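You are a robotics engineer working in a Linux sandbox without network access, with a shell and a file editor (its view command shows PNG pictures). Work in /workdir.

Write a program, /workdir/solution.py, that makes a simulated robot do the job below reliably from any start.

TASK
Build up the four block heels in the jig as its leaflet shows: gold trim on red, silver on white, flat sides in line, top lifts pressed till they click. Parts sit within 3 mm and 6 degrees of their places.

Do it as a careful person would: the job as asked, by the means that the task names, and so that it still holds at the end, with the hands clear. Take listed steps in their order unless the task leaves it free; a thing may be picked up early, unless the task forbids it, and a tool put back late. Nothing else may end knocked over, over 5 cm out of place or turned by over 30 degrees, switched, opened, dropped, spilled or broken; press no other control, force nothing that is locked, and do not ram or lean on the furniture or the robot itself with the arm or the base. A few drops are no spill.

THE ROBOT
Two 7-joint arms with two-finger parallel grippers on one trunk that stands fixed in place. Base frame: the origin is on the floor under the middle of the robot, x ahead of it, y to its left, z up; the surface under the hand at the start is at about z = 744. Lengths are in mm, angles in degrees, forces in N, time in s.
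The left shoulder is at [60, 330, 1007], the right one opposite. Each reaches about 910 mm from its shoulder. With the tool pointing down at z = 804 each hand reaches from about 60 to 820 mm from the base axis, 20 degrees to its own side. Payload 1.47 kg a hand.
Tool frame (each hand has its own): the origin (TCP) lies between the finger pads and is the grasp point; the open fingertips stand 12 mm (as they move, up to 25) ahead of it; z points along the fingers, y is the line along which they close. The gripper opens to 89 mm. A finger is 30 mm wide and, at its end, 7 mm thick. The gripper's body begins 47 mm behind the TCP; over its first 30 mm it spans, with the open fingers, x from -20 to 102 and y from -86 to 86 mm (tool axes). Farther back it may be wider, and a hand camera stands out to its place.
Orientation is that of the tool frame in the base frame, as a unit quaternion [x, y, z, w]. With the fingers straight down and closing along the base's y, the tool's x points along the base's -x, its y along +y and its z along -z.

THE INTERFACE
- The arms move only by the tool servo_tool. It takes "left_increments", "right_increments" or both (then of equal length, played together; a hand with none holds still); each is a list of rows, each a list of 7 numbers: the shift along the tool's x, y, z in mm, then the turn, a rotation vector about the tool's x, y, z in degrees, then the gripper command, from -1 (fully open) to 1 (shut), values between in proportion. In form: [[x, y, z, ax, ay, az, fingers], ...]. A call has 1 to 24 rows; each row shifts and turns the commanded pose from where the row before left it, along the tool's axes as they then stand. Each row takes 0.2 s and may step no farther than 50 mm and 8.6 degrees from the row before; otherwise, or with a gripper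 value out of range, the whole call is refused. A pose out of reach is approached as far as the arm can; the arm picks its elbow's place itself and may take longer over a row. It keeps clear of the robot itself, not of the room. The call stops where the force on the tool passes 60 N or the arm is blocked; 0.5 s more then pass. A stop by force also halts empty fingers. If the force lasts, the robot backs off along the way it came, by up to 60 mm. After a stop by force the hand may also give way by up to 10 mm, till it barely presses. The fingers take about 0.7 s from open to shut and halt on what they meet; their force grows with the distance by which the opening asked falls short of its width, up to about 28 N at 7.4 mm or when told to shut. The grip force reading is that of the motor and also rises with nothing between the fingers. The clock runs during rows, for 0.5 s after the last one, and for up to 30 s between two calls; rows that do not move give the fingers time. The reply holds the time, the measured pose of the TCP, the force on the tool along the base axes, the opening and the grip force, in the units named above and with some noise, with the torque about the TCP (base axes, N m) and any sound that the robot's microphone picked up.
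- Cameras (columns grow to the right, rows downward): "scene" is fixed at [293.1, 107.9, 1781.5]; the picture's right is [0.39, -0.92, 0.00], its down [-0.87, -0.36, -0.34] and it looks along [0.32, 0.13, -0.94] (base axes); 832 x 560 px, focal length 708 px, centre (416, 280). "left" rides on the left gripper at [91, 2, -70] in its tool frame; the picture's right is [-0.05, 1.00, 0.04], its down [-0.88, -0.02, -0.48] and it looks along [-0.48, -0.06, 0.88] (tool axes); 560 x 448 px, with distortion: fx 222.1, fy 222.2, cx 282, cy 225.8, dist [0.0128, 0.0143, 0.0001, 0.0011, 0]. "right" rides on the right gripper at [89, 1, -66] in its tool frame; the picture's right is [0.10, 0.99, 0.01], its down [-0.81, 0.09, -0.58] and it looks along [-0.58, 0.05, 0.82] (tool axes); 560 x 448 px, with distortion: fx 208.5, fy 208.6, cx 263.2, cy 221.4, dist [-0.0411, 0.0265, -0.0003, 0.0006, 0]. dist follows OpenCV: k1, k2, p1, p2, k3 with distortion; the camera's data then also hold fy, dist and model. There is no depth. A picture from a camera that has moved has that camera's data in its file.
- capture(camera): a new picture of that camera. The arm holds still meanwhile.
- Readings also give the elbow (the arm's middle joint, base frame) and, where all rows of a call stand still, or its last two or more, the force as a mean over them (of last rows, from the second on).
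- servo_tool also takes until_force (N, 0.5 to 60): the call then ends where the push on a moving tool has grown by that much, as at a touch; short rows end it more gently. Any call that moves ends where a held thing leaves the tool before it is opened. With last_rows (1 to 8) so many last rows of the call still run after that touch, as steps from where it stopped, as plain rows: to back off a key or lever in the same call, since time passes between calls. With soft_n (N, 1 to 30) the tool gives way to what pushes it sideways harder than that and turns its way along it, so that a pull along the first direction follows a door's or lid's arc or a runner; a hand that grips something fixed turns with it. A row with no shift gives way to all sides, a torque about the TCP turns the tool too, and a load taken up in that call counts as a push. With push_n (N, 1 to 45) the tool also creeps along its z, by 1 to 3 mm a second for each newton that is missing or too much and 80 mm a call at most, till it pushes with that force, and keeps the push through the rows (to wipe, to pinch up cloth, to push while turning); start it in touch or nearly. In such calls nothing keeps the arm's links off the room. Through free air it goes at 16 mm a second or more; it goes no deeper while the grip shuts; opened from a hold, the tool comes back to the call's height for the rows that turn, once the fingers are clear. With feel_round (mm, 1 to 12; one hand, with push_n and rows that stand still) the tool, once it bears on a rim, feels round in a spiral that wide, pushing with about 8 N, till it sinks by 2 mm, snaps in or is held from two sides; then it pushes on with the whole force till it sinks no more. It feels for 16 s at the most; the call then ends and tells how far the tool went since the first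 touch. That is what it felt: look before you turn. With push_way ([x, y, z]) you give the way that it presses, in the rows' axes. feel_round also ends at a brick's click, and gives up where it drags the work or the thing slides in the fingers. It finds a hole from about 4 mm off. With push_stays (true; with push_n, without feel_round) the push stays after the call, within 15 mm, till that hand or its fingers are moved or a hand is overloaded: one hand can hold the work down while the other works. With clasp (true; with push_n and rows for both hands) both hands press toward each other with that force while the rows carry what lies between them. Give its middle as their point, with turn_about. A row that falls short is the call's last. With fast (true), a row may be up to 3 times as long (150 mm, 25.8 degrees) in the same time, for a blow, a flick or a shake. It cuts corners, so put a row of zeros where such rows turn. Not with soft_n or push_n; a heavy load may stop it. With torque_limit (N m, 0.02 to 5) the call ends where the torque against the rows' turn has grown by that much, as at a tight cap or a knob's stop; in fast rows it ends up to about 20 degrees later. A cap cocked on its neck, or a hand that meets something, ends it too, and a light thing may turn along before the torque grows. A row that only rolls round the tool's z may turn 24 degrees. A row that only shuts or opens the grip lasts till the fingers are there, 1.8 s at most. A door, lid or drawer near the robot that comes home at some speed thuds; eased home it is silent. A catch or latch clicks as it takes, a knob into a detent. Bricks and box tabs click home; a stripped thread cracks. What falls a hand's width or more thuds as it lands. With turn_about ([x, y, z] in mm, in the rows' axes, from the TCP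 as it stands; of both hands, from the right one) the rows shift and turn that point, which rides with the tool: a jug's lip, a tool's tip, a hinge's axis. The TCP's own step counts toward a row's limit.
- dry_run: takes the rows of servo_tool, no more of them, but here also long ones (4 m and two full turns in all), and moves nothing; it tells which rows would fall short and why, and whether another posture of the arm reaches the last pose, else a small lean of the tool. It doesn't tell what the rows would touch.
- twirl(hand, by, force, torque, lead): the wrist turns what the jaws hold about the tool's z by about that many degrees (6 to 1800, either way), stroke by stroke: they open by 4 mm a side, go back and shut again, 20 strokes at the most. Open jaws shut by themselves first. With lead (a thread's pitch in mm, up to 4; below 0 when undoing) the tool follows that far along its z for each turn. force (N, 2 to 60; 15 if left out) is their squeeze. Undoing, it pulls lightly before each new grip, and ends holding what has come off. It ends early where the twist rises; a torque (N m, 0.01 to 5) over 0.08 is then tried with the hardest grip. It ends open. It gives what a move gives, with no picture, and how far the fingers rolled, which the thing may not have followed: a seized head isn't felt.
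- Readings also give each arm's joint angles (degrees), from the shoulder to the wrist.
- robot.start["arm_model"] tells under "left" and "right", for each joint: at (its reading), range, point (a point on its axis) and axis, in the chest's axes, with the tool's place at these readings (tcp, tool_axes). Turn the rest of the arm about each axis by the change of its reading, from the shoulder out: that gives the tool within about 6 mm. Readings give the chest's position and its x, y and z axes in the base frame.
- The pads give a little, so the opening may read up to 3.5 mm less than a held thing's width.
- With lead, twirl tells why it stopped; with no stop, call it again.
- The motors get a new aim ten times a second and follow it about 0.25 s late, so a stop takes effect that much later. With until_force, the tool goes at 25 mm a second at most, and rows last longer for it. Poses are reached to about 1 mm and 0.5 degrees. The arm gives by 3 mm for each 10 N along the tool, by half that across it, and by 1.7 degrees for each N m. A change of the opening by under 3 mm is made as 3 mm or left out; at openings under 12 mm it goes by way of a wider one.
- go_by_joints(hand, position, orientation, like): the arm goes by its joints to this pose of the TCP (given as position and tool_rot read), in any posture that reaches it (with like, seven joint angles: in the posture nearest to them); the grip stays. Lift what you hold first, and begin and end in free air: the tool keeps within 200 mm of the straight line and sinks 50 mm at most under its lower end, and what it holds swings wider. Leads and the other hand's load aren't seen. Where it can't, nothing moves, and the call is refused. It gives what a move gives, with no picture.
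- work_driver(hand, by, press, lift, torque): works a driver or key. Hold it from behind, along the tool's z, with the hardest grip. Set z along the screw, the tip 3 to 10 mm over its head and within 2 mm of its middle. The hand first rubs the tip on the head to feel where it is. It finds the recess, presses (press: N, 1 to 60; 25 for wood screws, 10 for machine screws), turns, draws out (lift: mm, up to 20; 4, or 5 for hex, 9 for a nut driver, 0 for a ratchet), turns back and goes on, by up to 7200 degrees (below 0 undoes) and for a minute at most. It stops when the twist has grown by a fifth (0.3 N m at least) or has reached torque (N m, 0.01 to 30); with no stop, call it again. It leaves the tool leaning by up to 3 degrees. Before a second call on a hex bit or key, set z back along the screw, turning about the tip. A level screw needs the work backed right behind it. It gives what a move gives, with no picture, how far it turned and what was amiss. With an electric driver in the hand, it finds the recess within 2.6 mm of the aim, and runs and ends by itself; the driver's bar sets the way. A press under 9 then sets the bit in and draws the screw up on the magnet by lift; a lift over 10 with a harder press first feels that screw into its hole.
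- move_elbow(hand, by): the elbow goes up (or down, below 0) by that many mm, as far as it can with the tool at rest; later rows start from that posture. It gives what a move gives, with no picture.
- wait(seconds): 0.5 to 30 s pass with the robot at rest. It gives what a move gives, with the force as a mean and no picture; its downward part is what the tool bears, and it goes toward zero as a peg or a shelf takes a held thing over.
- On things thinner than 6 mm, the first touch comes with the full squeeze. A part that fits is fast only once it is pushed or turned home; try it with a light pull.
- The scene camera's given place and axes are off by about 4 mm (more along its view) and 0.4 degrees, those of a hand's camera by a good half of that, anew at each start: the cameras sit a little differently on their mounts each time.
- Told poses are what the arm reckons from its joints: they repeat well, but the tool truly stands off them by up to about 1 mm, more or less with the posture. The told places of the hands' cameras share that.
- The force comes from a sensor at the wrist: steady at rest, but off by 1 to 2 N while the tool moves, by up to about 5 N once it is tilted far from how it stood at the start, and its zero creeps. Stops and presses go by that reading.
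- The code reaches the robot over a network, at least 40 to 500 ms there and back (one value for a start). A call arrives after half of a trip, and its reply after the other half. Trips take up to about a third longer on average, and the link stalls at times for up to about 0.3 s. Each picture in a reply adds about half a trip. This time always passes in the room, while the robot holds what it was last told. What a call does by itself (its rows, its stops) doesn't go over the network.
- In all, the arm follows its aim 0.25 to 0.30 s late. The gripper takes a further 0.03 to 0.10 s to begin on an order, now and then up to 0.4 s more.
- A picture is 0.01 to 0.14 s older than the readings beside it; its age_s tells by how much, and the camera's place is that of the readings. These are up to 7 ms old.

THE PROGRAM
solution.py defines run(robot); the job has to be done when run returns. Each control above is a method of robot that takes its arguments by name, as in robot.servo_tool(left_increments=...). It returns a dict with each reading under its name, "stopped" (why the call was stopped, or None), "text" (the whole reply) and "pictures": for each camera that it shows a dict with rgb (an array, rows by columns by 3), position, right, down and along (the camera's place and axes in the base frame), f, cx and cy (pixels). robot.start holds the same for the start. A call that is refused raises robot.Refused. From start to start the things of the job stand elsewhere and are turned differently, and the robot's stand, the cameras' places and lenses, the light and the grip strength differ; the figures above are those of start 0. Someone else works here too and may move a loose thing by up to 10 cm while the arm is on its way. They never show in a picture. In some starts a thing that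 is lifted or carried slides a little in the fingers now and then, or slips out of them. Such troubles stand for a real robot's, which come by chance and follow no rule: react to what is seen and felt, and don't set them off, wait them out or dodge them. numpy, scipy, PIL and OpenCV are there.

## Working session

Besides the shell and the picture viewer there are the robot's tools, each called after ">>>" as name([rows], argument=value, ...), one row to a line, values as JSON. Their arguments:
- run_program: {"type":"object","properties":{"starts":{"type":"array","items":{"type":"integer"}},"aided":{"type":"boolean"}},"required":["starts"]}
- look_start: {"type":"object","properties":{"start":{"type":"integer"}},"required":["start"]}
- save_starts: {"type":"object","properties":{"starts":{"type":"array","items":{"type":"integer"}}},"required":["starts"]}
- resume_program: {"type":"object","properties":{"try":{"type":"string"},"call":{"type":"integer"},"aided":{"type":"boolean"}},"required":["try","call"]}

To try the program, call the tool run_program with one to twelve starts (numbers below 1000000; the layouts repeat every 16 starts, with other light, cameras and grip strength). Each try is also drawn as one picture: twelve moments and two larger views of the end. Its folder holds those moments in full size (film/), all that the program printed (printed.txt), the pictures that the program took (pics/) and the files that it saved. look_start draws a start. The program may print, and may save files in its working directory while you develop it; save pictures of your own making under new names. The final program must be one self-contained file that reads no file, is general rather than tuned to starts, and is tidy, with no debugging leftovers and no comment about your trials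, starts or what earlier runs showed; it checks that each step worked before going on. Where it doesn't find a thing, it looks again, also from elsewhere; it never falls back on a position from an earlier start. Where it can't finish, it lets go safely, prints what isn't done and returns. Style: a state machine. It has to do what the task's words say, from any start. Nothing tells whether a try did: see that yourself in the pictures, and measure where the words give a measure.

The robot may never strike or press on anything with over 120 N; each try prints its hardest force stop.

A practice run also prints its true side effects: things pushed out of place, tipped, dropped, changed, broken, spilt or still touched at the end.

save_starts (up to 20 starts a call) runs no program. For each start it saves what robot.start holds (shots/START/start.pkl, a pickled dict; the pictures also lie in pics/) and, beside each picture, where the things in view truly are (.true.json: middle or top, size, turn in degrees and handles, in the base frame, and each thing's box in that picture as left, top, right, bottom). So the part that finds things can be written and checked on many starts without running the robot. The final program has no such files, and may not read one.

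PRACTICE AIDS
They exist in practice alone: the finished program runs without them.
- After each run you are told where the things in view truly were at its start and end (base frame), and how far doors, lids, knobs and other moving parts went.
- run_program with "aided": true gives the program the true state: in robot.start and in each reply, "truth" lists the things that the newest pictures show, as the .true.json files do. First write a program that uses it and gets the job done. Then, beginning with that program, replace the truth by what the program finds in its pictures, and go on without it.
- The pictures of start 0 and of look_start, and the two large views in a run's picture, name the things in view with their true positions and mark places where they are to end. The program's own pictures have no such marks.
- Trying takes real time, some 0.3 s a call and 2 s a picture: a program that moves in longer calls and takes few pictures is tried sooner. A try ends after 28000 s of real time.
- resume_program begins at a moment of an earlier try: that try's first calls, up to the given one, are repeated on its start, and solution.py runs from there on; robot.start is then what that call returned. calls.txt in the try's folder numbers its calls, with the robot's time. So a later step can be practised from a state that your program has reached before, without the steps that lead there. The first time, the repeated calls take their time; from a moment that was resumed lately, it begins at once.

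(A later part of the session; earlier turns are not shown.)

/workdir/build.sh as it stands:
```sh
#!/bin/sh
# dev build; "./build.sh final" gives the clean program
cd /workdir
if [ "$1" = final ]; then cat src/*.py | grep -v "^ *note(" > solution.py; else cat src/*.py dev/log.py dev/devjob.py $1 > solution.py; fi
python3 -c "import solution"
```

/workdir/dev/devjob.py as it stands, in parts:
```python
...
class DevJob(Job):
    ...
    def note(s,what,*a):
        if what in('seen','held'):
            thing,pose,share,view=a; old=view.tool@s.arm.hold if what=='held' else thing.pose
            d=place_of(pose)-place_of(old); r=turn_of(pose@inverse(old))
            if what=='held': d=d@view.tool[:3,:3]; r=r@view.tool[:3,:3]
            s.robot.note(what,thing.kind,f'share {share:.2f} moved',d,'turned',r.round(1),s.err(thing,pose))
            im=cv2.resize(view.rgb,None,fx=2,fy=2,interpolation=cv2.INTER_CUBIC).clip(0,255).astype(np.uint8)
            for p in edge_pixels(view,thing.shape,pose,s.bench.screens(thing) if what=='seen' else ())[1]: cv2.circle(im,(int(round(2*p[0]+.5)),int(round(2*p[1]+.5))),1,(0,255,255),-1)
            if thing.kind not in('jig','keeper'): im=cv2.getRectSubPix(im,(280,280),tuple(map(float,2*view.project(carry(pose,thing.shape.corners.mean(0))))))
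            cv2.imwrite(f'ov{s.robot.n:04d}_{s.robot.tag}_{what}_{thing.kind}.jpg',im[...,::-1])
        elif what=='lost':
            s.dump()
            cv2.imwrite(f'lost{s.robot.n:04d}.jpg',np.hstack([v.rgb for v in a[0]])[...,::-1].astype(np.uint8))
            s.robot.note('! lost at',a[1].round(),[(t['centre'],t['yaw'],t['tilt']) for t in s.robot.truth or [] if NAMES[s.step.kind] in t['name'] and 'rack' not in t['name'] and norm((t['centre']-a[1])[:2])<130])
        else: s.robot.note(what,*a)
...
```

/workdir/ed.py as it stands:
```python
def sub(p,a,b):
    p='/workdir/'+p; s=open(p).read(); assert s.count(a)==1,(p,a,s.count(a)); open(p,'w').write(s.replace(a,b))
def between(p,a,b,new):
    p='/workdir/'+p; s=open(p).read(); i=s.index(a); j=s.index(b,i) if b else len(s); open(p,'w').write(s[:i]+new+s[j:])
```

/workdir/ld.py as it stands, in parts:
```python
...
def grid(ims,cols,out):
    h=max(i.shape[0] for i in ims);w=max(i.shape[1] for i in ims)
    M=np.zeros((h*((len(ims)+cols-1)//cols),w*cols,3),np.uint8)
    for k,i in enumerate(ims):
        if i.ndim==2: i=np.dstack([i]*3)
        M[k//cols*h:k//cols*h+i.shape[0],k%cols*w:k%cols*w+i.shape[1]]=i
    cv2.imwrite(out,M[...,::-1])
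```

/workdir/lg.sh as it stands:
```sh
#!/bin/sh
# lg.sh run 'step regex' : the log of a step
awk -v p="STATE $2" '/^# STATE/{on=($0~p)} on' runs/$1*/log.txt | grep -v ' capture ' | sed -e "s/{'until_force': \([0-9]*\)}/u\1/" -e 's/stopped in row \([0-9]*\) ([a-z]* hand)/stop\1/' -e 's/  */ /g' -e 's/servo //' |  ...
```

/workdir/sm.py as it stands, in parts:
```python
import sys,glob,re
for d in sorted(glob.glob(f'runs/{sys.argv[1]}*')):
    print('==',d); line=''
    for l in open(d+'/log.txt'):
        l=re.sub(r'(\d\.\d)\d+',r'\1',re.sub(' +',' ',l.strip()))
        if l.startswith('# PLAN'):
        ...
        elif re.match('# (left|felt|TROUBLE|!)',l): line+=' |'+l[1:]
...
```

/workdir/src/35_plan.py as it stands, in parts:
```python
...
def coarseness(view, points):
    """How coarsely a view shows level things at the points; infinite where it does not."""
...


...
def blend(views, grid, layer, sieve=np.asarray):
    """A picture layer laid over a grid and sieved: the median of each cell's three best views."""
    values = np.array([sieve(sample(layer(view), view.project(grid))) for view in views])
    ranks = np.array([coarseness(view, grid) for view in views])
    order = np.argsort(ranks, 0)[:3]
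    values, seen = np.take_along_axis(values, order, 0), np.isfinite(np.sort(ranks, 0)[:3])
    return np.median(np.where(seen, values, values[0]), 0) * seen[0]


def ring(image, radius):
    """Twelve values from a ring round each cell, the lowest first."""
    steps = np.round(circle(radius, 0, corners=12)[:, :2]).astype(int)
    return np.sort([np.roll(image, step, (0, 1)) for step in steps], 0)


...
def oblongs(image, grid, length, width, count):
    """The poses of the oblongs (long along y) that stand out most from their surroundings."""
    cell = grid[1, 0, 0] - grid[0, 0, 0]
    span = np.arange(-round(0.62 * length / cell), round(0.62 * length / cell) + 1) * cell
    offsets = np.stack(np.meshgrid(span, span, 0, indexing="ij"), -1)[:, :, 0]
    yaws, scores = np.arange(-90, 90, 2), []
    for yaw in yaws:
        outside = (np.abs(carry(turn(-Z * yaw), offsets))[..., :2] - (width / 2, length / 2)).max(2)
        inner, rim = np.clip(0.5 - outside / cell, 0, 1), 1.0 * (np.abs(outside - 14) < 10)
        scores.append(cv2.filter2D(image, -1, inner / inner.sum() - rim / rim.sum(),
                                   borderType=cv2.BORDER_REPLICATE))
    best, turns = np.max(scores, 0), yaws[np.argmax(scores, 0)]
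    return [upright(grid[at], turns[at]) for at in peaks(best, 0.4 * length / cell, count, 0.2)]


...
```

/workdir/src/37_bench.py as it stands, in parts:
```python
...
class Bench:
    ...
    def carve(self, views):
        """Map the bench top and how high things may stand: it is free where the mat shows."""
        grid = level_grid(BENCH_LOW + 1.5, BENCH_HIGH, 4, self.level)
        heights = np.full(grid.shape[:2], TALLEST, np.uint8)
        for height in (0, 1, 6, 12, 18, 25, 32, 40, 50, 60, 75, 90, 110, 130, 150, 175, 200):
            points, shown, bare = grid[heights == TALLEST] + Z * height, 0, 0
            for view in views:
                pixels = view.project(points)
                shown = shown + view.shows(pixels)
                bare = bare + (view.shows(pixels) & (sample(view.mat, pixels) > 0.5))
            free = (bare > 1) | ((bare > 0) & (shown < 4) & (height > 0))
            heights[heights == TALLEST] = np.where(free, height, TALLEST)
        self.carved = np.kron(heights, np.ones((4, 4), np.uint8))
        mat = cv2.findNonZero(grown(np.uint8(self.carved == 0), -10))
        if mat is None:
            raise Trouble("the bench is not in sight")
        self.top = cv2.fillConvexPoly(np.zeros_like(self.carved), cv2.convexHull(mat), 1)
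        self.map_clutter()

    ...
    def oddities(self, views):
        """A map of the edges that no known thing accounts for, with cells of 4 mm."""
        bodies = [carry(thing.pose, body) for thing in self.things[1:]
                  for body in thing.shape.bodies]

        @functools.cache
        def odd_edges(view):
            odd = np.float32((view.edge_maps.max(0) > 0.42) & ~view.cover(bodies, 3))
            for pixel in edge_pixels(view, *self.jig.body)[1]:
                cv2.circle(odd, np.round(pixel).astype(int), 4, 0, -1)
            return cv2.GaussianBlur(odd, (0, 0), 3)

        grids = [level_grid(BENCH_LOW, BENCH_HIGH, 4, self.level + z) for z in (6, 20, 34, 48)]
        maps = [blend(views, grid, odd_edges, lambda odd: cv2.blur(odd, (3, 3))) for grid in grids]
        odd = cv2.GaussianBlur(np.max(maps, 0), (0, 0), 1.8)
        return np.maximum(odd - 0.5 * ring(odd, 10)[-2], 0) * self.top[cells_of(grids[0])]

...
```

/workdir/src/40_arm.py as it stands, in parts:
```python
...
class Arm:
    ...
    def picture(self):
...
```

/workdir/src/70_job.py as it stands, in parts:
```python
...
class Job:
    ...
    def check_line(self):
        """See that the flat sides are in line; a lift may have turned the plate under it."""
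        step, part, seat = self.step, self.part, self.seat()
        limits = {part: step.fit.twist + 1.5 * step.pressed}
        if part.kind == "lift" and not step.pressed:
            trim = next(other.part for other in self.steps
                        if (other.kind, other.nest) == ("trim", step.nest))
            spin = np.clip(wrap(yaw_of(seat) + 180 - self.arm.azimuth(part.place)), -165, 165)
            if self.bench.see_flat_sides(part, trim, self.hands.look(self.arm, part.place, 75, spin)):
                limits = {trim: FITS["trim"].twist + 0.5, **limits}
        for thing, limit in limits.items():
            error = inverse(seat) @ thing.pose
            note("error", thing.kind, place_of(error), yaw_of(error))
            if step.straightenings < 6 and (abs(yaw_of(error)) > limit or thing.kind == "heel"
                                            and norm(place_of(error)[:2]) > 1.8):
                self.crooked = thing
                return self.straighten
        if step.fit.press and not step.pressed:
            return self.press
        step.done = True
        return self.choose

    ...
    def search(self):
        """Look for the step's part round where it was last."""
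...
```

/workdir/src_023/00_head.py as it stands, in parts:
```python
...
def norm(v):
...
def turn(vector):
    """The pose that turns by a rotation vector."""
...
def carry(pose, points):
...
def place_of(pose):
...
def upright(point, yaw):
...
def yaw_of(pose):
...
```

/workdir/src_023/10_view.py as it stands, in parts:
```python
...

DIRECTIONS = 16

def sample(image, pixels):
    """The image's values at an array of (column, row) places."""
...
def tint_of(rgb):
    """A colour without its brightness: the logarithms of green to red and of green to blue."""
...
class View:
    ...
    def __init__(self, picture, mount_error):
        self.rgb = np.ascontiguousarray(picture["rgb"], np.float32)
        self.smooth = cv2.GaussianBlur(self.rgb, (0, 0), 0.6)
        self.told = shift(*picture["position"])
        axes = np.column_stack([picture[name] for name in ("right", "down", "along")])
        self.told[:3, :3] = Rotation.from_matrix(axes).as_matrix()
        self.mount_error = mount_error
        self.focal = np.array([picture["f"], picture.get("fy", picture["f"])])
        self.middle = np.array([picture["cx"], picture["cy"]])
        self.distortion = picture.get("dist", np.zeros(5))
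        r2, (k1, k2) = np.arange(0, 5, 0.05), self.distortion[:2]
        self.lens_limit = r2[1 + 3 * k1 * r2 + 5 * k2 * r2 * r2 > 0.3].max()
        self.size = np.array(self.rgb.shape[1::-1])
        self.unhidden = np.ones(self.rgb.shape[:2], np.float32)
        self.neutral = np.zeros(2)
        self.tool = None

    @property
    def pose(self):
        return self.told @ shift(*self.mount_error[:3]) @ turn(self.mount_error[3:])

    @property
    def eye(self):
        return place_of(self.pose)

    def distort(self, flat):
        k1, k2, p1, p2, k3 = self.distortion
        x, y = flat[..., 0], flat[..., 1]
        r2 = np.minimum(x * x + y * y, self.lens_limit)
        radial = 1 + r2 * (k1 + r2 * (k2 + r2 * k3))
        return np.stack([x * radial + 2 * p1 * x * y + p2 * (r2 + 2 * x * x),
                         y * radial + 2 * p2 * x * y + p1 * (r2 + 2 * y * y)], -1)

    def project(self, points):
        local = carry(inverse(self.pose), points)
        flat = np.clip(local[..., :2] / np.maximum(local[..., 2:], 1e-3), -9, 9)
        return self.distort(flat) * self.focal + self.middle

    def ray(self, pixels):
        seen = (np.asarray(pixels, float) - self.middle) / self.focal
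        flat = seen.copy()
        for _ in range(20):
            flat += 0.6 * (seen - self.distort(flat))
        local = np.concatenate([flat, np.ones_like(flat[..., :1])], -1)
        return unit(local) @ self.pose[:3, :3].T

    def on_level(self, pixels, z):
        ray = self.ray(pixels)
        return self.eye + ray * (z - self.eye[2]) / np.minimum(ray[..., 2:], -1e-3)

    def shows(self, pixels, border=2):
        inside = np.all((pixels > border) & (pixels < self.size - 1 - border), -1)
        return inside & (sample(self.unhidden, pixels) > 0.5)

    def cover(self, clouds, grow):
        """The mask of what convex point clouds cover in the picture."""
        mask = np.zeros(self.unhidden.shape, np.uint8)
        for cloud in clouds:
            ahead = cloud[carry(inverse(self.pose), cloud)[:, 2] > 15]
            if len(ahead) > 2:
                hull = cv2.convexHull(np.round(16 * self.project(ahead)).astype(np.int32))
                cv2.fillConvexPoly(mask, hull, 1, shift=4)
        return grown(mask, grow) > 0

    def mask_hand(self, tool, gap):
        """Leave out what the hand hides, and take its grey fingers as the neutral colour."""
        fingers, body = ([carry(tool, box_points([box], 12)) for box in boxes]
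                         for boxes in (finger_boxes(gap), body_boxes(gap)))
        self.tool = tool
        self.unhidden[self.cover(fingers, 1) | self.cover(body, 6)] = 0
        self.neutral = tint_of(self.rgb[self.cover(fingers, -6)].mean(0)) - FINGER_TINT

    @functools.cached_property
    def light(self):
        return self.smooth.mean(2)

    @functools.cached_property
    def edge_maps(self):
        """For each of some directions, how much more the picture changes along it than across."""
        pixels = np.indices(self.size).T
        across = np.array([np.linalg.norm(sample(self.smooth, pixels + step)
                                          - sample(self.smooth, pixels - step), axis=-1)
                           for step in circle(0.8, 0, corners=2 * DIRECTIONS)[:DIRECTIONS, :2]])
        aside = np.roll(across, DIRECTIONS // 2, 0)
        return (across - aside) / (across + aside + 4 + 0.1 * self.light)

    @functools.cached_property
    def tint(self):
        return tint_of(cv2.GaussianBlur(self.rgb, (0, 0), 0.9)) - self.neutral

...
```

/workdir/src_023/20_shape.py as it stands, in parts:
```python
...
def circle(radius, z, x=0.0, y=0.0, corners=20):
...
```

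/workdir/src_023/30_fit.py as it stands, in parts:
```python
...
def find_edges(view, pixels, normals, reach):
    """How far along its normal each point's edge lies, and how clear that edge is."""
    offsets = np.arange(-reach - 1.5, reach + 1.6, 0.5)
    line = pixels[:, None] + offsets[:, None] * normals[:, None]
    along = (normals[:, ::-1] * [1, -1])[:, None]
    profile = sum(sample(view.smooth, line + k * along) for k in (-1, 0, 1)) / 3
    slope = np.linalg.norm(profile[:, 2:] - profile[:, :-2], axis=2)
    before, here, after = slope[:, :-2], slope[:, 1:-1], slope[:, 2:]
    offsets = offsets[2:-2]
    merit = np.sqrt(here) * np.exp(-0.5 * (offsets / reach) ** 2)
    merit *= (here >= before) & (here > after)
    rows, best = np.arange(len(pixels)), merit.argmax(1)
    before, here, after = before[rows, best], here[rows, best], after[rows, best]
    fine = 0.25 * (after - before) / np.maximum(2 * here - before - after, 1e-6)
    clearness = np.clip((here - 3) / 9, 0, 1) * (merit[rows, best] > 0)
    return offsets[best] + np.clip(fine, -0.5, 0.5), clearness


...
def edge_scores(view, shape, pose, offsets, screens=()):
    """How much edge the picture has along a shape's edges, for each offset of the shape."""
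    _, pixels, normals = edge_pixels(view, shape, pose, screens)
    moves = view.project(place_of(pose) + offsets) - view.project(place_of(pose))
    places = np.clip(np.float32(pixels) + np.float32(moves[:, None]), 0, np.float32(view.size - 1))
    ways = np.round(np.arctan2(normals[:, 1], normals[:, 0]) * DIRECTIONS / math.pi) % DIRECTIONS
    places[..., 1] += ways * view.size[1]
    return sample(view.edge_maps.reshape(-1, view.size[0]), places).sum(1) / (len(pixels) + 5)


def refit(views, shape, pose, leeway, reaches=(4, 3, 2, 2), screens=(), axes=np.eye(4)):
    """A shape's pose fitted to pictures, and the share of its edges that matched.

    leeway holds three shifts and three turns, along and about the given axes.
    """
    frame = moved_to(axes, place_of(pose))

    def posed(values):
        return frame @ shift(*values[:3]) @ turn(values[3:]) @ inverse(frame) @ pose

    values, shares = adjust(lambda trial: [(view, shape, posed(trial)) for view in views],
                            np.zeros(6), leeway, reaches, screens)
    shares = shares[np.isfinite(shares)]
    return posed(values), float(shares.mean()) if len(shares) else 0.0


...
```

```bash
cd /workdir && cat > /tmp/e.py <<'E'
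import sys; sys.path.append('/workdir')
from ed import *
V='src/10_view.py'
sub(V,'''        self.rgb = np.ascontiguousarray(picture["rgb"], np.float32)
        self.smooth = cv2.GaussianBlur(self.rgb, (0, 0), 0.6)
''','''        self.rgb = cv2.GaussianBlur(np.ascontiguousarray(picture["rgb"], np.float32), (0, 0), 0.6)
''')
sub(V,'np.ones(self.rgb.shape[:2], np.float32)','np.ones(self.rgb.shape[:2], np.uint8)')
sub(V,'(sample(self.unhidden, pixels) > 0.5)','(sample(self.unhidden, pixels) > 0)')
sub(V,'DIRECTIONS = 16','DIRECTIONS = 8')
between(V,'''    @functools.cached_property
    def light(self)''',None,'''    @property
    def light(self):
        return cv2.transform(self.rgb, np.full((1, 3), 1 / 3))

    @functools.cached_property
    def edge_maps(self):
        """A map for each of some directions within a quarter turn.

        It is above 128 where the picture changes more along that direction than across it.
        """
        pixels, noise, maps = np.float32(np.indices(self.size).T), 4 + 0.1 * self.light, []
        for x, y, _ in circle(0.8, 0, corners=4 * DIRECTIONS)[:DIRECTIONS]:
            along, across = (
                np.linalg.norm(sample(self.rgb, pixels + step) - sample(self.rgb, pixels - step),
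                               axis=-1) for step in np.float32([(x, y), (-y, x)]))
            maps.append(np.uint8(128.5 + 127 * (along - across) / (along + across + noise)))
        return np.array(maps)

    @property
    def tint(self):
        return tint_of(cv2.GaussianBlur(self.rgb, (0, 0), 0.67)) - self.neutral

    @property
    def blueness(self):
        """Blue is above zero here; red, gold and wood are below it."""
        return -np.diff(self.tint)[..., 0]

    @property
    def greenness(self):
        return self.tint.sum(2) * (np.abs(self.blueness - 0.05) < 0.24)

    @property
    def wood(self):
        return (self.blueness < -0.3) & (np.abs(self.tint[..., 0] + 0.36) < 0.24)

    @functools.cached_property
    def mat_colour(self):
        """How green and how bright the bench mat is in this picture."""
        green, light = self.greenness[::4, ::4], self.light[::4, ::4]
        lit = (self.unhidden[::4, ::4] > 0) & (light > 45) & (light < 215)
        chosen = lit & (green >= np.percentile(green[lit], 70))
        return np.median(green[chosen]), np.median(light[chosen])

    @property
    def shade(self):
        """The logarithm of the brightness against the mat's."""
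        return np.log((self.light + 8) / self.mat_colour[1])

    @property
    def blackness(self):
        """High where it is darker and less green than the mat."""
        green = np.clip(self.greenness / self.mat_colour[0], 0, 1)
        return -np.maximum(self.shade, -0.8) - 0.7 * green

    @functools.cached_property
    def mat(self):
        """1 where the picture surely shows the bare mat."""
        (mat_green, mat_light), light = self.mat_colour, self.light
        green = ((self.greenness > max(0.5 * mat_green, 0.09)) & (light > 0.35 * mat_light)
                 & (self.rgb.max(2) < 245) & (self.unhidden > 0))
        weight = green.astype(np.float32) + 1e-3
        usual = cv2.blur(light * weight, (91, 91)) / cv2.blur(weight, (91, 91))
        patches = ndimage.label(green & (light > 0.45 * usual) & (light < 1.25 * usual))[0]
        return np.uint8((patches > 0) & (np.bincount(patches.ravel())[patches] > 500))
''')
sub(V,'self.neutral = np.zeros(2)','self.neutral = np.zeros(2, np.float32)')
sub('src/30_fit.py','view.smooth','view.rgb')
between('src/35_plan.py','    values = np.array([sieve(','\n\ndef ring','''    ranks = np.full((3,) + grid.shape[:2], np.inf, np.float32)
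    values = np.zeros_like(ranks)
    for view in views:
        rank = coarseness(view, grid)
        value = sieve(sample(np.float32(layer(view)), view.project(grid)))
        for kept_rank, kept_value in zip(ranks, values):
            better = rank < kept_rank
            kept_rank[better], rank[better] = rank[better], kept_rank[better]
            kept_value[better], value[better] = value[better], kept_value[better]
    return np.median(np.where(np.isfinite(ranks), values, values[0]), 0)
''')
between('src/35_plan.py','    yaws, scores = np.arange(-90','    return [upright(grid[at]','''    best, turns = np.zeros((2,) + image.shape, np.float32)
    for yaw in range(-90, 90, 2):
        outside = (np.abs(carry(turn(-Z * yaw), offsets))[..., :2] - (width / 2, length / 2)).max(2)
        inner, rim = np.clip(0.5 - outside / cell, 0, 1), 1.0 * (np.abs(outside - 14) < 10)
        score = cv2.filter2D(image, -1, inner / inner.sum() - rim / rim.sum(),
                             borderType=cv2.BORDER_REPLICATE)
        turns[score > best], best = yaw, np.maximum(best, score)
''')
sub('src/37_bench.py','(sample(view.mat, pixels) > 0.5)','(sample(view.mat, pixels) > 0)')
sub('src/37_bench.py','view.edge_maps.max(0) > 0.42','(view.edge_maps.max(0) > 181) | (view.edge_maps.min(0) < 75)')
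sub('src/37_bench.py','''            odd = np.float32(((view.edge_maps.max(0) > 181) | (view.edge_maps.min(0) < 75)) & ~view.cover(bodies, 3))
''','''            edges = (view.edge_maps.max(0) > 181) | (view.edge_maps.min(0) < 75)
            odd = 255 * np.uint8(edges & ~view.cover(bodies, 3))
''')
sub('src/37_bench.py','cv2.GaussianBlur(np.max(maps, 0), (0, 0), 1.8)','cv2.GaussianBlur(np.max(maps, 0) / 255, (0, 0), 1.8)')
between('src/30_fit.py','    ways = np.round(np.arctan2','\n\ndef refit','''    angles = np.round(np.arctan2(normals[:, 1], normals[:, 0]) * 2 * DIRECTIONS / math.pi)
    quarters, ways = np.divmod(angles, DIRECTIONS)
    places[..., 1] += ways * view.size[1]
    strengths = np.float32(sample(view.edge_maps.reshape(-1, view.size[0]), places)) - 128
    return strengths @ np.float32(1 - quarters % 2 * 2) / 127 / (len(pixels) + 5)
''')
E
python3 /tmp/e.py && ./build.sh && python3 -m dev.memtest 025_start19
```

```text
start          0.0s maxrss 84 anon [41] traced now/peak [0 0]
views          0.1s maxrss 123 anon [76] traced now/peak [0 0]
jig            4.4s maxrss 163 anon [92] traced now/peak [0 0]
cal            0.1s maxrss 163 anon [92] traced now/peak [0 0]
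carve          1.1s maxrss 194 anon [119] traced now/peak [0 0]
cal2           0.3s maxrss 194 anon [121] traced now/peak [0 0]
carve2         1.8s maxrss 222 anon [147] traced now/peak [0 0]
tube rack      2.1s maxrss 229 anon [137] traced now/peak [0 0]
lift rack      1.7s maxrss 232 anon [158] traced now/peak [0 0]
keeper         1.9s maxrss 236 anon [144] traced now/peak [0 0]
heel           4.6s maxrss 255 anon [170] traced now/peak [0 0]
tube           0.0s maxrss 255 anon [170] traced now/peak [0 0]
trim           3.7s maxrss 261 anon [170] traced now/peak [0 0]
lift          20.6s maxrss 265 anon [170] traced now/peak [0 0]
odd            0.8s maxrss 265 anon [170] traced now/peak [0 0]
{'rgb': 2940, 'unhidden': 245, 'mat': 245, 'edge_maps': 1960}
20 [('ji', 603.4, 81.6, 4, None), ('tu', 686.0, 281.4, 10, None), ('li', 778.7, -1.8, 4, None), ('ke', 701.9, 8.6, 14, None), ('he', 550.3, -210.1, 67, 'red'), ('he', 591.9, -327.4, 77, 'white'), ('he', 597.0, 424.2, -164, 'red'), ('he', 513.5, 288.0, -144, 'white'), ('tr', 438.2, -130.5, 8, 'silver'), ('tr', 645.5, -158.1, 144, 'silver'), ('tr', 689.1, 405.3, 22, 'gold'), ('tr', 436.5, 420.1, -56, 'gold'), ('li', 450.8, -3.7, 156, None), ('li', 507.8, 177.7, -151, None), ('li', 680.0, -312.0, -136, None), ('li', 643.0, -253.3, 59, None)]
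plan heel      1.5s maxrss 265 anon [139] traced now/peak [0 0]
plan keeper    2.6s maxrss 265 anon [139] traced now/peak [0 0]
plan tube      7.9s maxrss 265 anon [142] traced now/peak [0 0]
plan trim      2.5s maxrss 265 anon [142] traced now/peak [0 0]
plan lift      2.8s maxrss 265 anon [142] traced now/peak [0 0]
```

```bash
cd /workdir; for s in 47 18 19 23 24; do python3 sm.py 025_start$s; grep -h '^# jig\|^# plate' runs/025_start$s/log.txt | cut -c1-170; done; python3 -m dev.xtrack 025 2>&1 | tail -12
```

```text
== runs/025_start47
heel 2 left t0>0 g2 ln 0 0 yaw 0 | left 0.3 | ! straighten heel -3.6
keeper right t0>0 g0 ln 12 12 yaw 90 RELAY [540. -55. 739.9] | ! lost at [540. -55. 740.] [([540.0, -56.0, 747.0], -72.0, 0)]
keeper left t0>0 g2 ln 0 0 yaw -90 | left 15.7 | felt [ 1.1 -1.6 13.4] | left 0.1
tube 1 left t0>0 g2 ln 8 8 yaw 0 | left 26.6 | felt [ 0.1 0.2 11.2]
trim 1 left t0>0 g2 ln 8 8 yaw 90 | left 4.2 | felt [-4.6 -0.6 -1.6]
lift 1 left t37>0 g2 ln 37 0 yaw 0 | left -0.1 | ! straighten trim 3.2 | ! straighten lift -3.4 | snap | left 0.7
lift 2 right t35>35 g0 ln 45 45 yaw -35 RELAY [ 574.1 -147.1 749.9] | ! lost at [ 574. -147. 740.] [([574.0, -147.0, 749.0], -107.0, 36)]
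lift 3 right t37>37 g2 ln 12 12 yaw 0 RELAY [ 704.9 -225.2 749.8]
lift 3 right t38>0 g2 ln 38 0 yaw 0 | left 1.4 | ! straighten trim 3.8 | ! straighten lift -3.5 | snap | left 0.8
lift 4 right t36>36 g2 ln 11 11 yaw 0 RELAY [ 752.4 -215.1 749.9]
lift 4 right t37>0 g2 ln 29 8 yaw 0 | left 1.3 | snap | left 0.8
# jig [676.35  -0.01 752.39] 2.8 level 740.47 scale 1.002 [-1.36  3.06 -2.9  -0.36  0.27 -0.01] [-1.27 -2.19 -1.98 -0.2   0.15 -0.17] []
# plate -0.6932751791080136
# jig [676.44  -0.02 751.7 ] 2.79 level 739.78 scale 1.002 [-1.39  2.74 -2.27 -0.38  0.27 -0.  ] [-1.3  -2.53 -1.42 -0.24  0.16 -0.16] ['red', 'red', 'white', 'white']
== runs/025_start18
heel 1 left t0>0 g2 ln 0 0 yaw 0 | TROUBLE heel 1 approach the part is not where it was | ! lost at [492. 416. 730.] [([445.0, 385.0, 755.0], -83.0, 0)]
tube 1 left t0>0 g2 ln 0 0 yaw 0 | left 27.6 | felt [-4.5 0.7 12.9]
tube 2 left t0>0 g2 ln 0 0 yaw 0 | left 28.1 | felt [-0.1 -0.7 13.2]
tube 3 left t0>0 g2 ln 0 0 yaw -80 | left 28.1 | felt [ 0.0 -0.2 13.1]
tube 4 left t0>0 g2 ln 8 8 yaw -40 | left 27.6 | felt [ 0.4 -0.4 12.7]
trim 1 left t0>0 g2 ln 25 25 yaw 0 | left 5.4 | felt [ 0.9 0.9 -0.6]
lift 1 left t39>39 g2 ln 3 3 yaw 180 RELAY [495.0 157.9 741.5]
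lift 4 right t38>38 g0 ln 30 30 yaw -111 RELAY [ 703.4 -108.2 741.1] | ! lost at [ 703. -108. 730.] []
lift 4 right t38>0 g2 ln 38 0 yaw 0 | left 1.1 | ! straighten lift 3.9 | snap | left 0.1
# jig [626.14 126.47 743.08] 7.96 level 730.03 scale 1.097 [-0.1   0.89  1.96 -0.29  0.13  0.28] [-1.21 -0.3   4.68 -0.13  0.28  0.32] []
# plate -0.08313315103225705
# jig [626.14 126.47 743.  ] 7.96 level 729.95 scale 1.097 [-0.1   0.85  2.04 -0.29  0.13  0.28] [-1.21 -0.33  4.77 -0.13  0.28  0.32] ['red', 'red', 'white', 'white']
== runs/025_start19
tube 1 left t0>0 g2 ln 0 0 yaw -80 | left 27.9 | felt [-0.4 -0.0 12.4]
tube 2 left t0>0 g2 ln 0 0 yaw -80 | left 28.4 | felt [-0.8 0.2 13.0]
tube 3 left t0>0 g2 ln 0 0 yaw -80 | left 28.7 | felt [-1.8 -0.9 12.1 ]
tube 4 left t0>0 g2 ln 0 0 yaw -20 | left 28.3 | felt [-0.9 -0.3 12.2]
trim 1 left t0>0 g2 ln 0 0 yaw 0 | left 5.7 | felt [-1.0 -1.5 -1.2]
lift 1 left t36>0 g2 ln 36 0 yaw -90 | left 8.7 | felt [ 0.5 0.8 -0.2] | ! straighten trim 3.3 | snap | left 0.0
lift 4 right t36>0 g2 ln 20 16 yaw 0 | left 1.1 | snap | left 0.4
# jig [603.4   81.64 756.34] 3.82 level 743.67 scale 1.065 [ 0.9   0.07  0.14 -0.41  0.32  0.17] [-2.13 -0.91  4.66 -0.14 -0.04  0.05] []
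# plate -0.7449446045067134
# jig [603.48  81.67 755.6 ] 3.81 level 742.93 scale 1.065 [ 0.94 -0.26  0.9  -0.42  0.32  0.17] [-2.18 -1.19  5.38 -0.15 -0.04  0.04] ['red', 'red', 'white', 'white']
== runs/025_start23
keeper right t0>0 g2 ln 0 0 yaw 90 | left 18.2 | felt [-0.4 -1.6 14.1] | left -0.2
tube 1 left t0>0 g2 ln 8 8 yaw 40 | left 27.7 | felt [ 1.4 -0.3 12.9]
tube 2 left t0>0 g2 ln 8 8 yaw -40 | left 27.6 | felt [ 0.2 0.1 13.0]
tube 3 left t0>0 g2 ln 8 8 yaw -20 | left 27.4 | felt [ 0.7 -0.2 13.1]
tube 4 left t0>0 g2 ln 8 8 yaw -20 | left 27.5 | felt [-0.0 0.1 13.5]
trim 1 left t0>0 g2 ln 0 0 yaw 0 | left 5.6 | felt [-0.9 -0.6 -0.6]
lift 1 right t37>0 g2 ln 37 0 yaw 0 | left 9.3 | felt [-0.4 0.7 0.8] | snap | left 0.1
lift 4 right t37>0 g2 ln 21 16 yaw 0 | left 0.9 | ! straighten lift -3.5 | snap | left 0.1
# jig [601.75 -18.38 744.81] 2.93 level 732.03 scale 1.074 [ 1.29  2.54 -2.56 -0.18  0.06 -0.07] [-1.79  0.78  4.59 -0.38 -0.05 -0.02] []
# plate 0.2887264457879155
# jig [601.73 -18.37 745.1 ] 2.93 level 732.32 scale 1.074 [ 1.26  2.71 -2.81 -0.17  0.07 -0.07] [-1.82  1.    4.34 -0.36 -0.05 -0.02] ['red', 'red', 'white', 'white']
== runs/025_start24
tube 1 left t0>0 g2 ln 0 0 yaw 0 | left 28.8 | felt [-0.4 -0.6 12.9 ]
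tube 2 left t0>0 g2 ln 0 0 yaw 0 | left 28.0 | felt [ 0.0 -0.3 13.3 ]
tube 3 left t0>0 g2 ln 0 0 yaw 0 | left 28.9 | felt [-1.2 0.3 13.3]
trim 4 right t0>0 g2 ln 0 0 yaw 0 | left 6.0 | felt [ 0.2 -0.0 -1.3]
lift 2 left t1>0 g2 ln 17 16 yaw 90 | left 1.4 | ! straighten trim -9.0 | ! straighten lift 4.9 | ! straighten trim -5.2 | snap | left 0.9
lift 3 left t35>0 g2 ln 35 0 yaw 0 | left 1.0 | ! straighten lift -3.2 | ! straighten trim 5.8 | ! straighten lift -5.5 | ! straighten trim 4.1 | ! straighten lift -4.7 | snap | left 0.6
lift 4 right t36>0 g2 ln 28 8 yaw 0 | left 0.4 | snap | left 1.7
# jig [613.6  102.06 745.36] 6.88 level 732.4 scale 1.089 [ 1.43  1.23 -1.22 -0.33  0.05 -0.25] [ 0.56  0.17  0.88 -0.08 -0.2  -0.18] []
# plate -1.7552070537454938
# jig [613.74 102.12 743.6 ] 6.87 level 730.65 scale 1.089 [ 1.44  0.64  0.44 -0.37  0.03 -0.26] [ 0.54 -0.72  2.49 -0.12 -0.19 -0.2 ] ['red', 'red', 'white', 'white']
Traceback (most recent call last):
  File "/workdir/dev/xtrack.py", line 4, in <module>
    f0=sorted(glob.glob(run+'/state*.pkl'))[0]; b,E,d=loadstate(run[5:],int(f0[-8:-4])); last={}; out={k:[] for k in range(4)}; end={}
       ~~~~~~~~~~~~~~~~~~~~~~~~~~~~~~~~~~~~^^^
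IndexError: list index out of range
```

```bash
cd /workdir && ./lg.sh 025_start18 'tube 1 (carry|insert|rel|check)' 170; ./lg.sh 025_start18 'tube 3 (carry|insert)' 170; ./lg.sh 025_start24 'lift 3 (check|straig)' 150 | grep -E 'seen|straighten |error'
```

```text
# STATE tube 1 carry_over call 200
201 347.5 go_by l p [609.1, 240.0, 868.8] F [0.1, 0.4, 0.4] gap 8.3 27.9 
202 348.3 l [ 0.03 0.01 12. ] p [609.8, 239.9, 857.0] F [0.1, 0.2, -0.1] gap 8.3 28.0 
# held tube share 0.71 moved [-0.83 0.19 0. ] turned [-0. -1.8 0. ] true-est [ 0.1 -0.1 1.3] yaw 0.0 tilt 1/2.0
# spot [0.25 0.53]
# STATE tube 1 insert call 203
204 349.4 l [-0.78 -0.77 6.31] u5 p [609.3, 240.6, 850.3] F [-0.2, 0.2, 0.3] gap 8.3 28.1 
205 350.2 l [-0.18 -0.21 3. ] u5 p [609.4, 241.2, 846.9] F [0.0, 0.3, 0.0] gap 8.3 27.6 
206 351.0 l [-0.11 0.09 3. ] u5 p [609.4, 241.7, 843.7] F [-0.5, 0.3, 0.2] gap 8.3 27.5 
207 353.0 l [-0.53 0.32 20.22] u4 p [609.4, 241.1, 838.4] F [-0.2, 0.2, 0.5] gap 8.3 28.6 stop7: touch
# left 27.638391495493806
208 371.6 l [0. 0. 0.] {'push_n': 6, 'feel_round': 3, 'push_way': [-0.029469202660686828, -0.0007397432568689148, 0.99956541500517]} p [604.7, 242.2, 817.9] F [0.2, -0.6,
209 373.2 l [ 0.22 -0. -6.02] u4 p [604.7, 241.8, 823.7] F [0.1, 0.5, -0.4] gap 8.3 27.7 
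# felt [-4.59 0.75 12.94]
# STATE tube 1 release call 209
210 374.6 l [0. 0. 0.] p [604.7, 241.8, 823.7] F [-0.3, 0.6, -0.1] gap 16.3 0.1 
211 376.0 l [ 1.28 -0.02 -34.98] p [604.7, 241.7, 859.3] F [0.3, 0.1, 0.5] gap 16.3 0.1 
# STATE tube 1 check call 211
# seen tube share 1.00 moved [0. 0. 0.] turned [0. 0. 0.] true-est [-0.1 -0.3 1. ] yaw 0.0 tilt 0/0.0
# STATE tube 1 check_line call 212
# error tube [-1.41 1.44 -0. ] -29.999999999999993
# STATE tube 3 carry_over call 246
247 434.8 go_by l p [631.5, 87.9, 868.9] F [0.0, 0.2, 0.2] gap 8.3 28.0 
248 435.6 l [ 0.05 -0.05 12. ] p [631.3, 88.3, 857.8] F [-0.4, 0.4, 0.1] gap 8.3 28.0 
# held tube share 0.63 moved [ 0.08 0.26 -0. ] turned [0. 1.1 0. ] true-est [ 1.8 -0.3 0.8] yaw 0.0 tilt 1/0.8
# spot [ 0.85 -0.07]
# STATE tube 3 insert call 249
250 436.8 l [ 1.76 -0.4 6.32] u5 p [633.3, 88.8, 850.1] F [-0.1, 0.6, 0.3] gap 8.3 28.0 
251 437.6 l [0.14 0.17 3. ] u5 p [633.5, 88.6, 847.0] F [0.0, 0.2, 0.1] gap 8.3 27.7 
252 438.4 l [0.02 0.09 3. ] u5 p [633.3, 88.5, 844.2] F [0.0, 0.4, 0.6] gap 8.3 28.1 
253 440.3 l [ 0.49 -0.04 20.22] u4 p [633.3, 88.4, 839.1] F [-0.3, 0.3, 0.5] gap 8.3 27.4 stop7: touch
# left 28.171054388097332
254 444.7 l [0. 0. 0.] {'push_n': 6, 'feel_round': 3, 'push_way': [0.02231748080241105, -0.0034337561642726116, 0.9997450371816003]} p [632.7, 88.6, 817.0] F [-0.8, 0.2, 
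255 446.3 l [-0.13 0.03 -7.09] u4 p [633.4, 88.2, 824.1] F [-0.5, 0.4, 0.1] gap 8.3 27.8 
# felt [ 0.04 -0.22 13.17]
# seen lift share 0.77 moved [-1.6 1.08 0. ] turned [-0. 0. -3.2] true-est [-7.9 75.5 -0.1] yaw 4.4 tilt 0/0.0
# seen lift share 0.95 moved [ 0.98 -0.02 0. ] turned [ 0. -0. -0.] true-est [-8.9 75.5 -0.1] yaw 4.4 tilt 0/0.0
# seen trim share 0.63 moved [-1.26 1.42 0. ] turned [-0. -0. 12.3] true-est [-1.3 0.6 0.3] yaw -3.3 tilt 0/0.0
# error trim [-0.94 -0.22 -8.6 ] 1.1562011869580096
# error lift [-0.93 -0.21 0. ] -3.2060321195074377
# STATE lift 3 straighten call 516
# ! straighten lift -3.2
# seen lift share 0.80 moved [0.04 0.38 0. ] turned [-0. 0. -1.3] true-est [-7.9 75.2 -0.1] yaw 2.5 tilt 0/0.0
# seen lift share 0.96 moved [1.04 0.03 0. ] turned [ 0. -0. -0.5] true-est [-9. 75.1 -0.1] yaw 3.0 tilt 0/0.0
# seen trim share 0.89 moved [-0.34 0.31 0. ] turned [-0. -0. 4.7] true-est [0.3 0.2 0.3] yaw 4.3 tilt 0/0.0
# error trim [-0.85 0.15 -8.6 ] 5.848738266048249
# STATE lift 3 straighten call 530
# ! straighten trim 5.8
# seen lift share 0.85 moved [ 0.54 -0.7 0. ] turned [0. 0. 2.1] true-est [-8.5 75.9 -0.1] yaw 6.8 tilt 0/0.0
# seen lift share 0.93 moved [0.81 0.09 0. ] turned [ 0. -0. 0.2] true-est [-9.3 75.8 -0.1] yaw 6.6 tilt 0/0.0
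# seen trim share 1.00 moved [ 0.49 -0.63 0. ] turned [-0. -0. 2.9] true-est [-0.6 0.8 0.3] yaw 0.3 tilt 0/0.0
# error trim [-0.39 -0.61 -8.59] 2.9267131206710424
# error lift [-0.39 -0.61 0.01] -5.452880990067994
# STATE lift 3 straighten call 544
# ! straighten lift -5.5
# seen lift share 0.80 moved [0.16 0.14 0. ] turned [-0. 0. -0.2] true-est [-8.6 75.7 -0.1] yaw 1.4 tilt 0/0.0
# seen lift share 0.98 moved [ 0.59 -0.14 0. ] turned [ 0. -0. -0.2] true-est [-9.2 75.9 -0.1] yaw 1.6 tilt 0/0.0
# seen trim share 1.00 moved [ 0.08 -0.09 0. ] turned [-0. -0. 1.1] true-est [-0.7 0.9 0.3] yaw -0.9 tilt 0/0.0
# error trim [-0.21 -0.49 -8.59] 4.074265731878235
# STATE lift 3 straighten call 558
# ! straighten trim 4.1
# seen lift share 0.80 moved [ 0.08 -0.13 0. ] turned [-0. 0. 0.] true-est [-8.7 75.8 -0.1] yaw 5.6 tilt 0/0.0
# seen lift share 0.96 moved [ 1.08 -0.2 0. ] turned [ 0. -0. -0.2] true-est [-9.8 76.1 -0.1] yaw 5.8 tilt 0/0.0
# seen trim share 1.00 moved [ 0.6 -0.36 0. ] turned [ 0. -0. -0.1] true-est [-0.4 1.1 0.3] yaw -0.7 tilt 0/0.0
# error trim [-0.15 -0.64 -8.59] -0.12321738565764795
# error lift [-0.15 -0.63 0.01] -4.650053434897817
# STATE lift 3 straighten call 572
# ! straighten lift -4.7
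# seen lift share 0.81 moved [0.54 0.19 0. ] turned [-0. 0. 0.4] true-est [-9.3 75.7 -0.1] yaw 0.8 tilt 0/0.0
# seen lift share 0.96 moved [ 0.45 -0.17 0. ] turned [ 0. -0. -0.4] true-est [-9.7 75.8 -0.1] yaw 1.3 tilt 0/0.0
# seen trim share 1.00 moved [ 0.44 -0.05 0. ] turned [-0. -0. 0.4] true-est [-0.3 0.9 0.3] yaw -1.1 tilt 0/0.0
# error trim [ 0.41 -0.52 -8.59] 0.2887825227493311
# error lift [ 0.42 -0.51 0.01] -0.08159096620094622
# seen lift share 0.83 moved [ 0.28 0.39 -0. ] turned [0. 0. 1.] true-est [-9.6 75.3 -0.1] yaw 0.2 tilt 0/0.0
# error lift [ 0.74 -0.16 0.01] 0.9498771447029506
```

```bash
cd /workdir && cat > dev/tubestat.py <<'E'
import re,glob,sys,numpy as np
np.set_printoptions(precision=1,suppress=True,linewidth=170)
def vec(s): return np.array([float(x) for x in s.split()])
for d in sum([sorted(glob.glob(f'runs/{r}*')) for r in sys.argv[2:]],[]):
    txt=open(d+'/log.txt').read()
    for blk in re.split(r'# PLAN ',txt)[1:]:
        if not blk.startswith(sys.argv[1]): continue
        H=re.findall(r'# held \w+ share (\S+) moved \[(.*?)\] turned \[(.*?)\] true-est \[(.*?)\]',blk)
        sp=re.search(r'# spot \[(.*?)\]',blk); le=re.search(r'# left (\S+)',blk); fe=re.search(r'# felt \[(.*?)\]',blk)
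        if len(H)<2 or not le: continue
        print(d[5:].replace('_start','/'),re.sub(r'\[.*\] t\S+ g\d lean','',blk.split('\n')[0][5:-6]),'|',*[f'{h[0]} x{vec(h[1])[0]:+.1f} r{vec(h[2])[1]:+.1f}' for h in H[:2]],'err',vec(H[1][3])[:2],'spot',vec(sp[1]),'HIT' if fe else '',vec(fe[1])[:2] if fe else '')
E
python3 dev/tubestat.py tube 024 025
```

```text
024/10 1 left  0 0 yaw 0 | 0.48 x+0.2 r+1.1 0.77 x-1.4 r-2.8 err [0.7 0.3] spot [ 1.  -0.1] HIT [0.6 0.5]
024/10 2 left  0 0 yaw 0 | 0.42 x+0.6 r+0.6 0.80 x-0.5 r-1.7 err [0.7 0.6] spot [0.1 0.1]  
024/10 3 left  0 0 yaw 0 | 0.49 x+1.1 r+1.3 0.78 x-1.6 r-3.3 err [0.5 0.4] spot [ 1.  -0.2] HIT [-0.  -0.1]
024/10 4 left  0 0 yaw -40 | 0.56 x-0.2 r-0.2 0.83 x-0.5 r-1.6 err [0.4 0.2] spot [-0.1 -1. ] HIT [-2.   2.2]
024/13 1 left  16 16 yaw 0 | 0.33 x+0.1 r-0.2 0.69 x-0.3 r-0.9 err [-0.5 -0.3] spot [ 1.1 -0.1]  
024/13 2 left  16 16 yaw 0 | 0.37 x-0.1 r+0.5 0.59 x-0.5 r-0.1 err [-1.2 -0.9] spot [ 1.7 -0.8] HIT [ 0.8 -0.8]
024/13 3 left  25 25 yaw 0 | 0.43 x-0.2 r+0.7 0.69 x-0.4 r-0.5 err [-0.6  0.1] spot [1.  0.5]  
024/13 4 left  25 25 yaw -20 | 0.45 x+0.1 r+0.7 0.67 x-0.5 r-1.2 err [-0.7  0.3] spot [1.3 0.2]  
024/14 1 left  0 0 yaw -60 | 0.66 x-0.2 r-0.5 0.92 x-0.6 r-0.9 err [-0.1  0.4] spot [1.3 0.7]  
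024/14 2 left  0 0 yaw -60 | 0.64 x-0.3 r-0.9 0.85 x-0.4 r-0.6 err [-0.3 -0.1] spot [ 1.4 -0.1]  
024/14 3 left  0 0 yaw -80 | 0.64 x-0.2 r-0.7 0.68 x-0.5 r-1.8 err [-0.2  0.8] spot [ 1.8 -0.8] HIT [ 0.1 -0.1]
024/14 4 left  0 0 yaw -60 | 0.51 x+0.0 r-0.9 0.66 x-0.3 r+1.5 err [ 0.4 -0.2] spot [ 1.6 -0.7] HIT [-1.9  1.8]
024/31 1 left  8 8 yaw 0 | 0.38 x+0.3 r-0.8 0.73 x-0.2 r-1.6 err [ 0.4 -0.7] spot [-0.1 -0.2]  
024/31 2 left  8 8 yaw 0 | 0.53 x+0.7 r-0.1 0.84 x-0.8 r-1.4 err [-0.  -0.7] spot [0.7 0.4]  
024/31 3 left  8 8 yaw 0 | 0.58 x+0.4 r-1.0 0.66 x-0.6 r-0.9 err [-0.6 -0.6] spot [1.  0.1] HIT [-0.2 -0.8]
024/31 4 left  16 16 yaw 20 | 0.37 x+0.0 r-0.8 0.61 x-0.0 r-1.0 err [0.4 0.1] spot [ 0.7 -0.1]  
025/18 1 left  0 0 yaw 0 | 0.37 x-0.1 r+0.3 0.71 x-0.8 r-1.8 err [ 0.1 -0.1] spot [0.2 0.5] HIT [-4.6  0.8]
025/18 2 left  0 0 yaw 0 | 0.47 x-0.1 r+0.2 0.70 x-0.3 r-1.6 err [0.2 0. ] spot [0.8 1.1] HIT [-0.1 -0.8]
025/18 3 left  0 0 yaw -80 | 0.37 x+0.1 r-0.5 0.63 x+0.1 r+1.1 err [ 1.8 -0.3] spot [ 0.8 -0.1] HIT [ 0.  -0.2]
025/18 4 left  8 8 yaw -40 | 0.36 x-0.3 r+1.1 0.62 x-0.3 r-1.5 err [ 0.2 -0.4] spot [ 1.1 -0.1] HIT [ 0.4 -0.5]
025/19 1 left  0 0 yaw -80 | 0.54 x-0.8 r-0.3 0.82 x-0.7 r-2.1 err [-0.2  0.3] spot [ 1.3 -0.1] HIT [-0.4 -0. ]
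025/19 2 left  0 0 yaw -80 | 0.65 x-0.2 r+0.4 0.86 x-0.9 r-2.8 err [0.1 0.3] spot [ 1.3 -0.2] HIT [-0.8  0.2]
025/19 3 left  0 0 yaw -80 | 0.63 x-0.2 r+0.5 0.85 x-0.9 r-2.7 err [ 0.6 -0.5] spot [1.1 0.1] HIT [-1.8 -0.9]
025/19 4 left  0 0 yaw -20 | 0.61 x+0.3 r+1.9 0.85 x-2.0 r-2.5 err [-0.3 -0.5] spot [ 1.6 -0.4] HIT [-0.9 -0.4]
025/23 1 left  8 8 yaw 40 | 0.33 x+0.1 r+0.1 0.67 x-0.5 r-1.3 err [0.4 0.6] spot [ 1.1 -0.1] HIT [ 1.5 -0.4]
025/23 2 left  8 8 yaw -40 | 0.50 x-0.9 r-0.6 0.75 x+0.6 r-0.1 err [-0.2  0.4] spot [ 1.3 -0.1] HIT [0.3 0.2]
025/23 3 left  8 8 yaw -20 | 0.44 x-0.0 r-0.4 0.69 x-0.6 r-1.1 err [0.4 0.1] spot [ 0.4 -1.6] HIT [ 0.8 -0.3]
025/23 4 left  8 8 yaw -20 | 0.37 x+0.3 r+1.1 0.73 x-0.6 r-1.0 err [-0.2  0.4] spot [ 1.1 -0.9] HIT [-0.1  0.1]
025/24 1 left  0 0 yaw 0 | 0.47 x-0.5 r+0.9 0.78 x-1.2 r-2.6 err [-0.3 -0.3] spot [1.1 0.2] HIT [-0.5 -0.6]
025/24 2 left  0 0 yaw 0 | 0.38 x-0.3 r+0.7 0.81 x-1.3 r-1.8 err [0.5 0.5] spot [0.8 0.1] HIT [ 0.  -0.3]
025/24 3 left  0 0 yaw 0 | 0.46 x-0.3 r+0.9 0.74 x-1.2 r-2.7 err [0.1 0.1] spot [ 0.7 -1.9] HIT [-1.2  0.3]
025/24 4 left  8 8 yaw -20 | 0.43 x+0.1 r-0.1 0.79 x-0.9 r-1.6 err [-0.5  0.3] spot [ 0.8 -1.1]  
025/47 1 left  8 8 yaw 0 | 0.58 x+0.7 r+0.6 0.77 x-1.4 r-3.1 err [-1.3  1. ] spot [ 1.4 -0.1] HIT [0.1 0.2]
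025/47 2 left  8 8 yaw 0 | 0.68 x+0.2 r+0.2 0.73 x-1.0 r-2.5 err [-1.5  0.1] spot [0.7 0.4]  
025/47 3 left  8 8 yaw 0 | 0.71 x-0.4 r-0.3 0.79 x-0.4 r-2.0 err [-0.4  0.6] spot [ 0.7 -0.7]  
025/47 4 left  16 16 yaw 20 | 0.41 x+0.0 r+1.8 0.47 x+0.3 r+1.2 err [-0.7  0.8] spot [ 0.4 -0.5]  
```

```bash
cd /workdir && python3 - <<'E'
from ed import *
sub('src/70_job.py','''            if step.straightenings < 6 and (abs(yaw_of(error)) > limit or thing.kind == "heel"
                                            and norm(place_of(error)[:2]) > 1.8):
''','''            turned = abs(yaw_of(error)) > limit + step.straightenings / 5
            shifted = thing.kind == "heel" and norm(place_of(error)[:2]) > 1.8
            if (turned or shifted) and step.straightenings < 8:
''')
E
./build.sh && cat dev/xtrack.py
```

```text
import sys
from dv import *
for run in sorted(glob.glob(f'runs/{sys.argv[1]}*')):
    f0=sorted(glob.glob(run+'/state*.pkl'))[0]; b,E,d=loadstate(run[5:],int(f0[-8:-4])); last={}; out={k:[] for k in range(4)}; end={}
    for f in sorted(glob.glob(run+'/cap*.pkl')):
        tag=f.split('_',3)[-1][:-4]
        if 'check' not in tag: continue
        for t in load(f).get('truth',[]):
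            if 'keeper' in t['name']: kx=carry(inverse(b.jig.pose),t['centre'])[:2]-(PIN_X*b.scale,0)
            for k in range(4):
                e=carry(inverse(b.nest(k)),t['centre'])
                if norm(e[:2])<6:
                    end[k,t['name'].split()[-1]]=e[:2]
                    if 'block heel' in t['name'] and (k not in last or abs(e[0]-last[k])>.5): out[k].append(f'{e[0]:.1f}@{tag[:2]}{tag[4]}'); last[k]=e[0]
    print(run,'keeper',kx.round(1))
    for k in range(4): print('   ',k+1,*out[k],'| end',*[f'{n[0]} {end[k,n][0]:.1f},{end[k,n][1]:.1f}' for n in('heel','plate','lift') if (k,n) in end])
```

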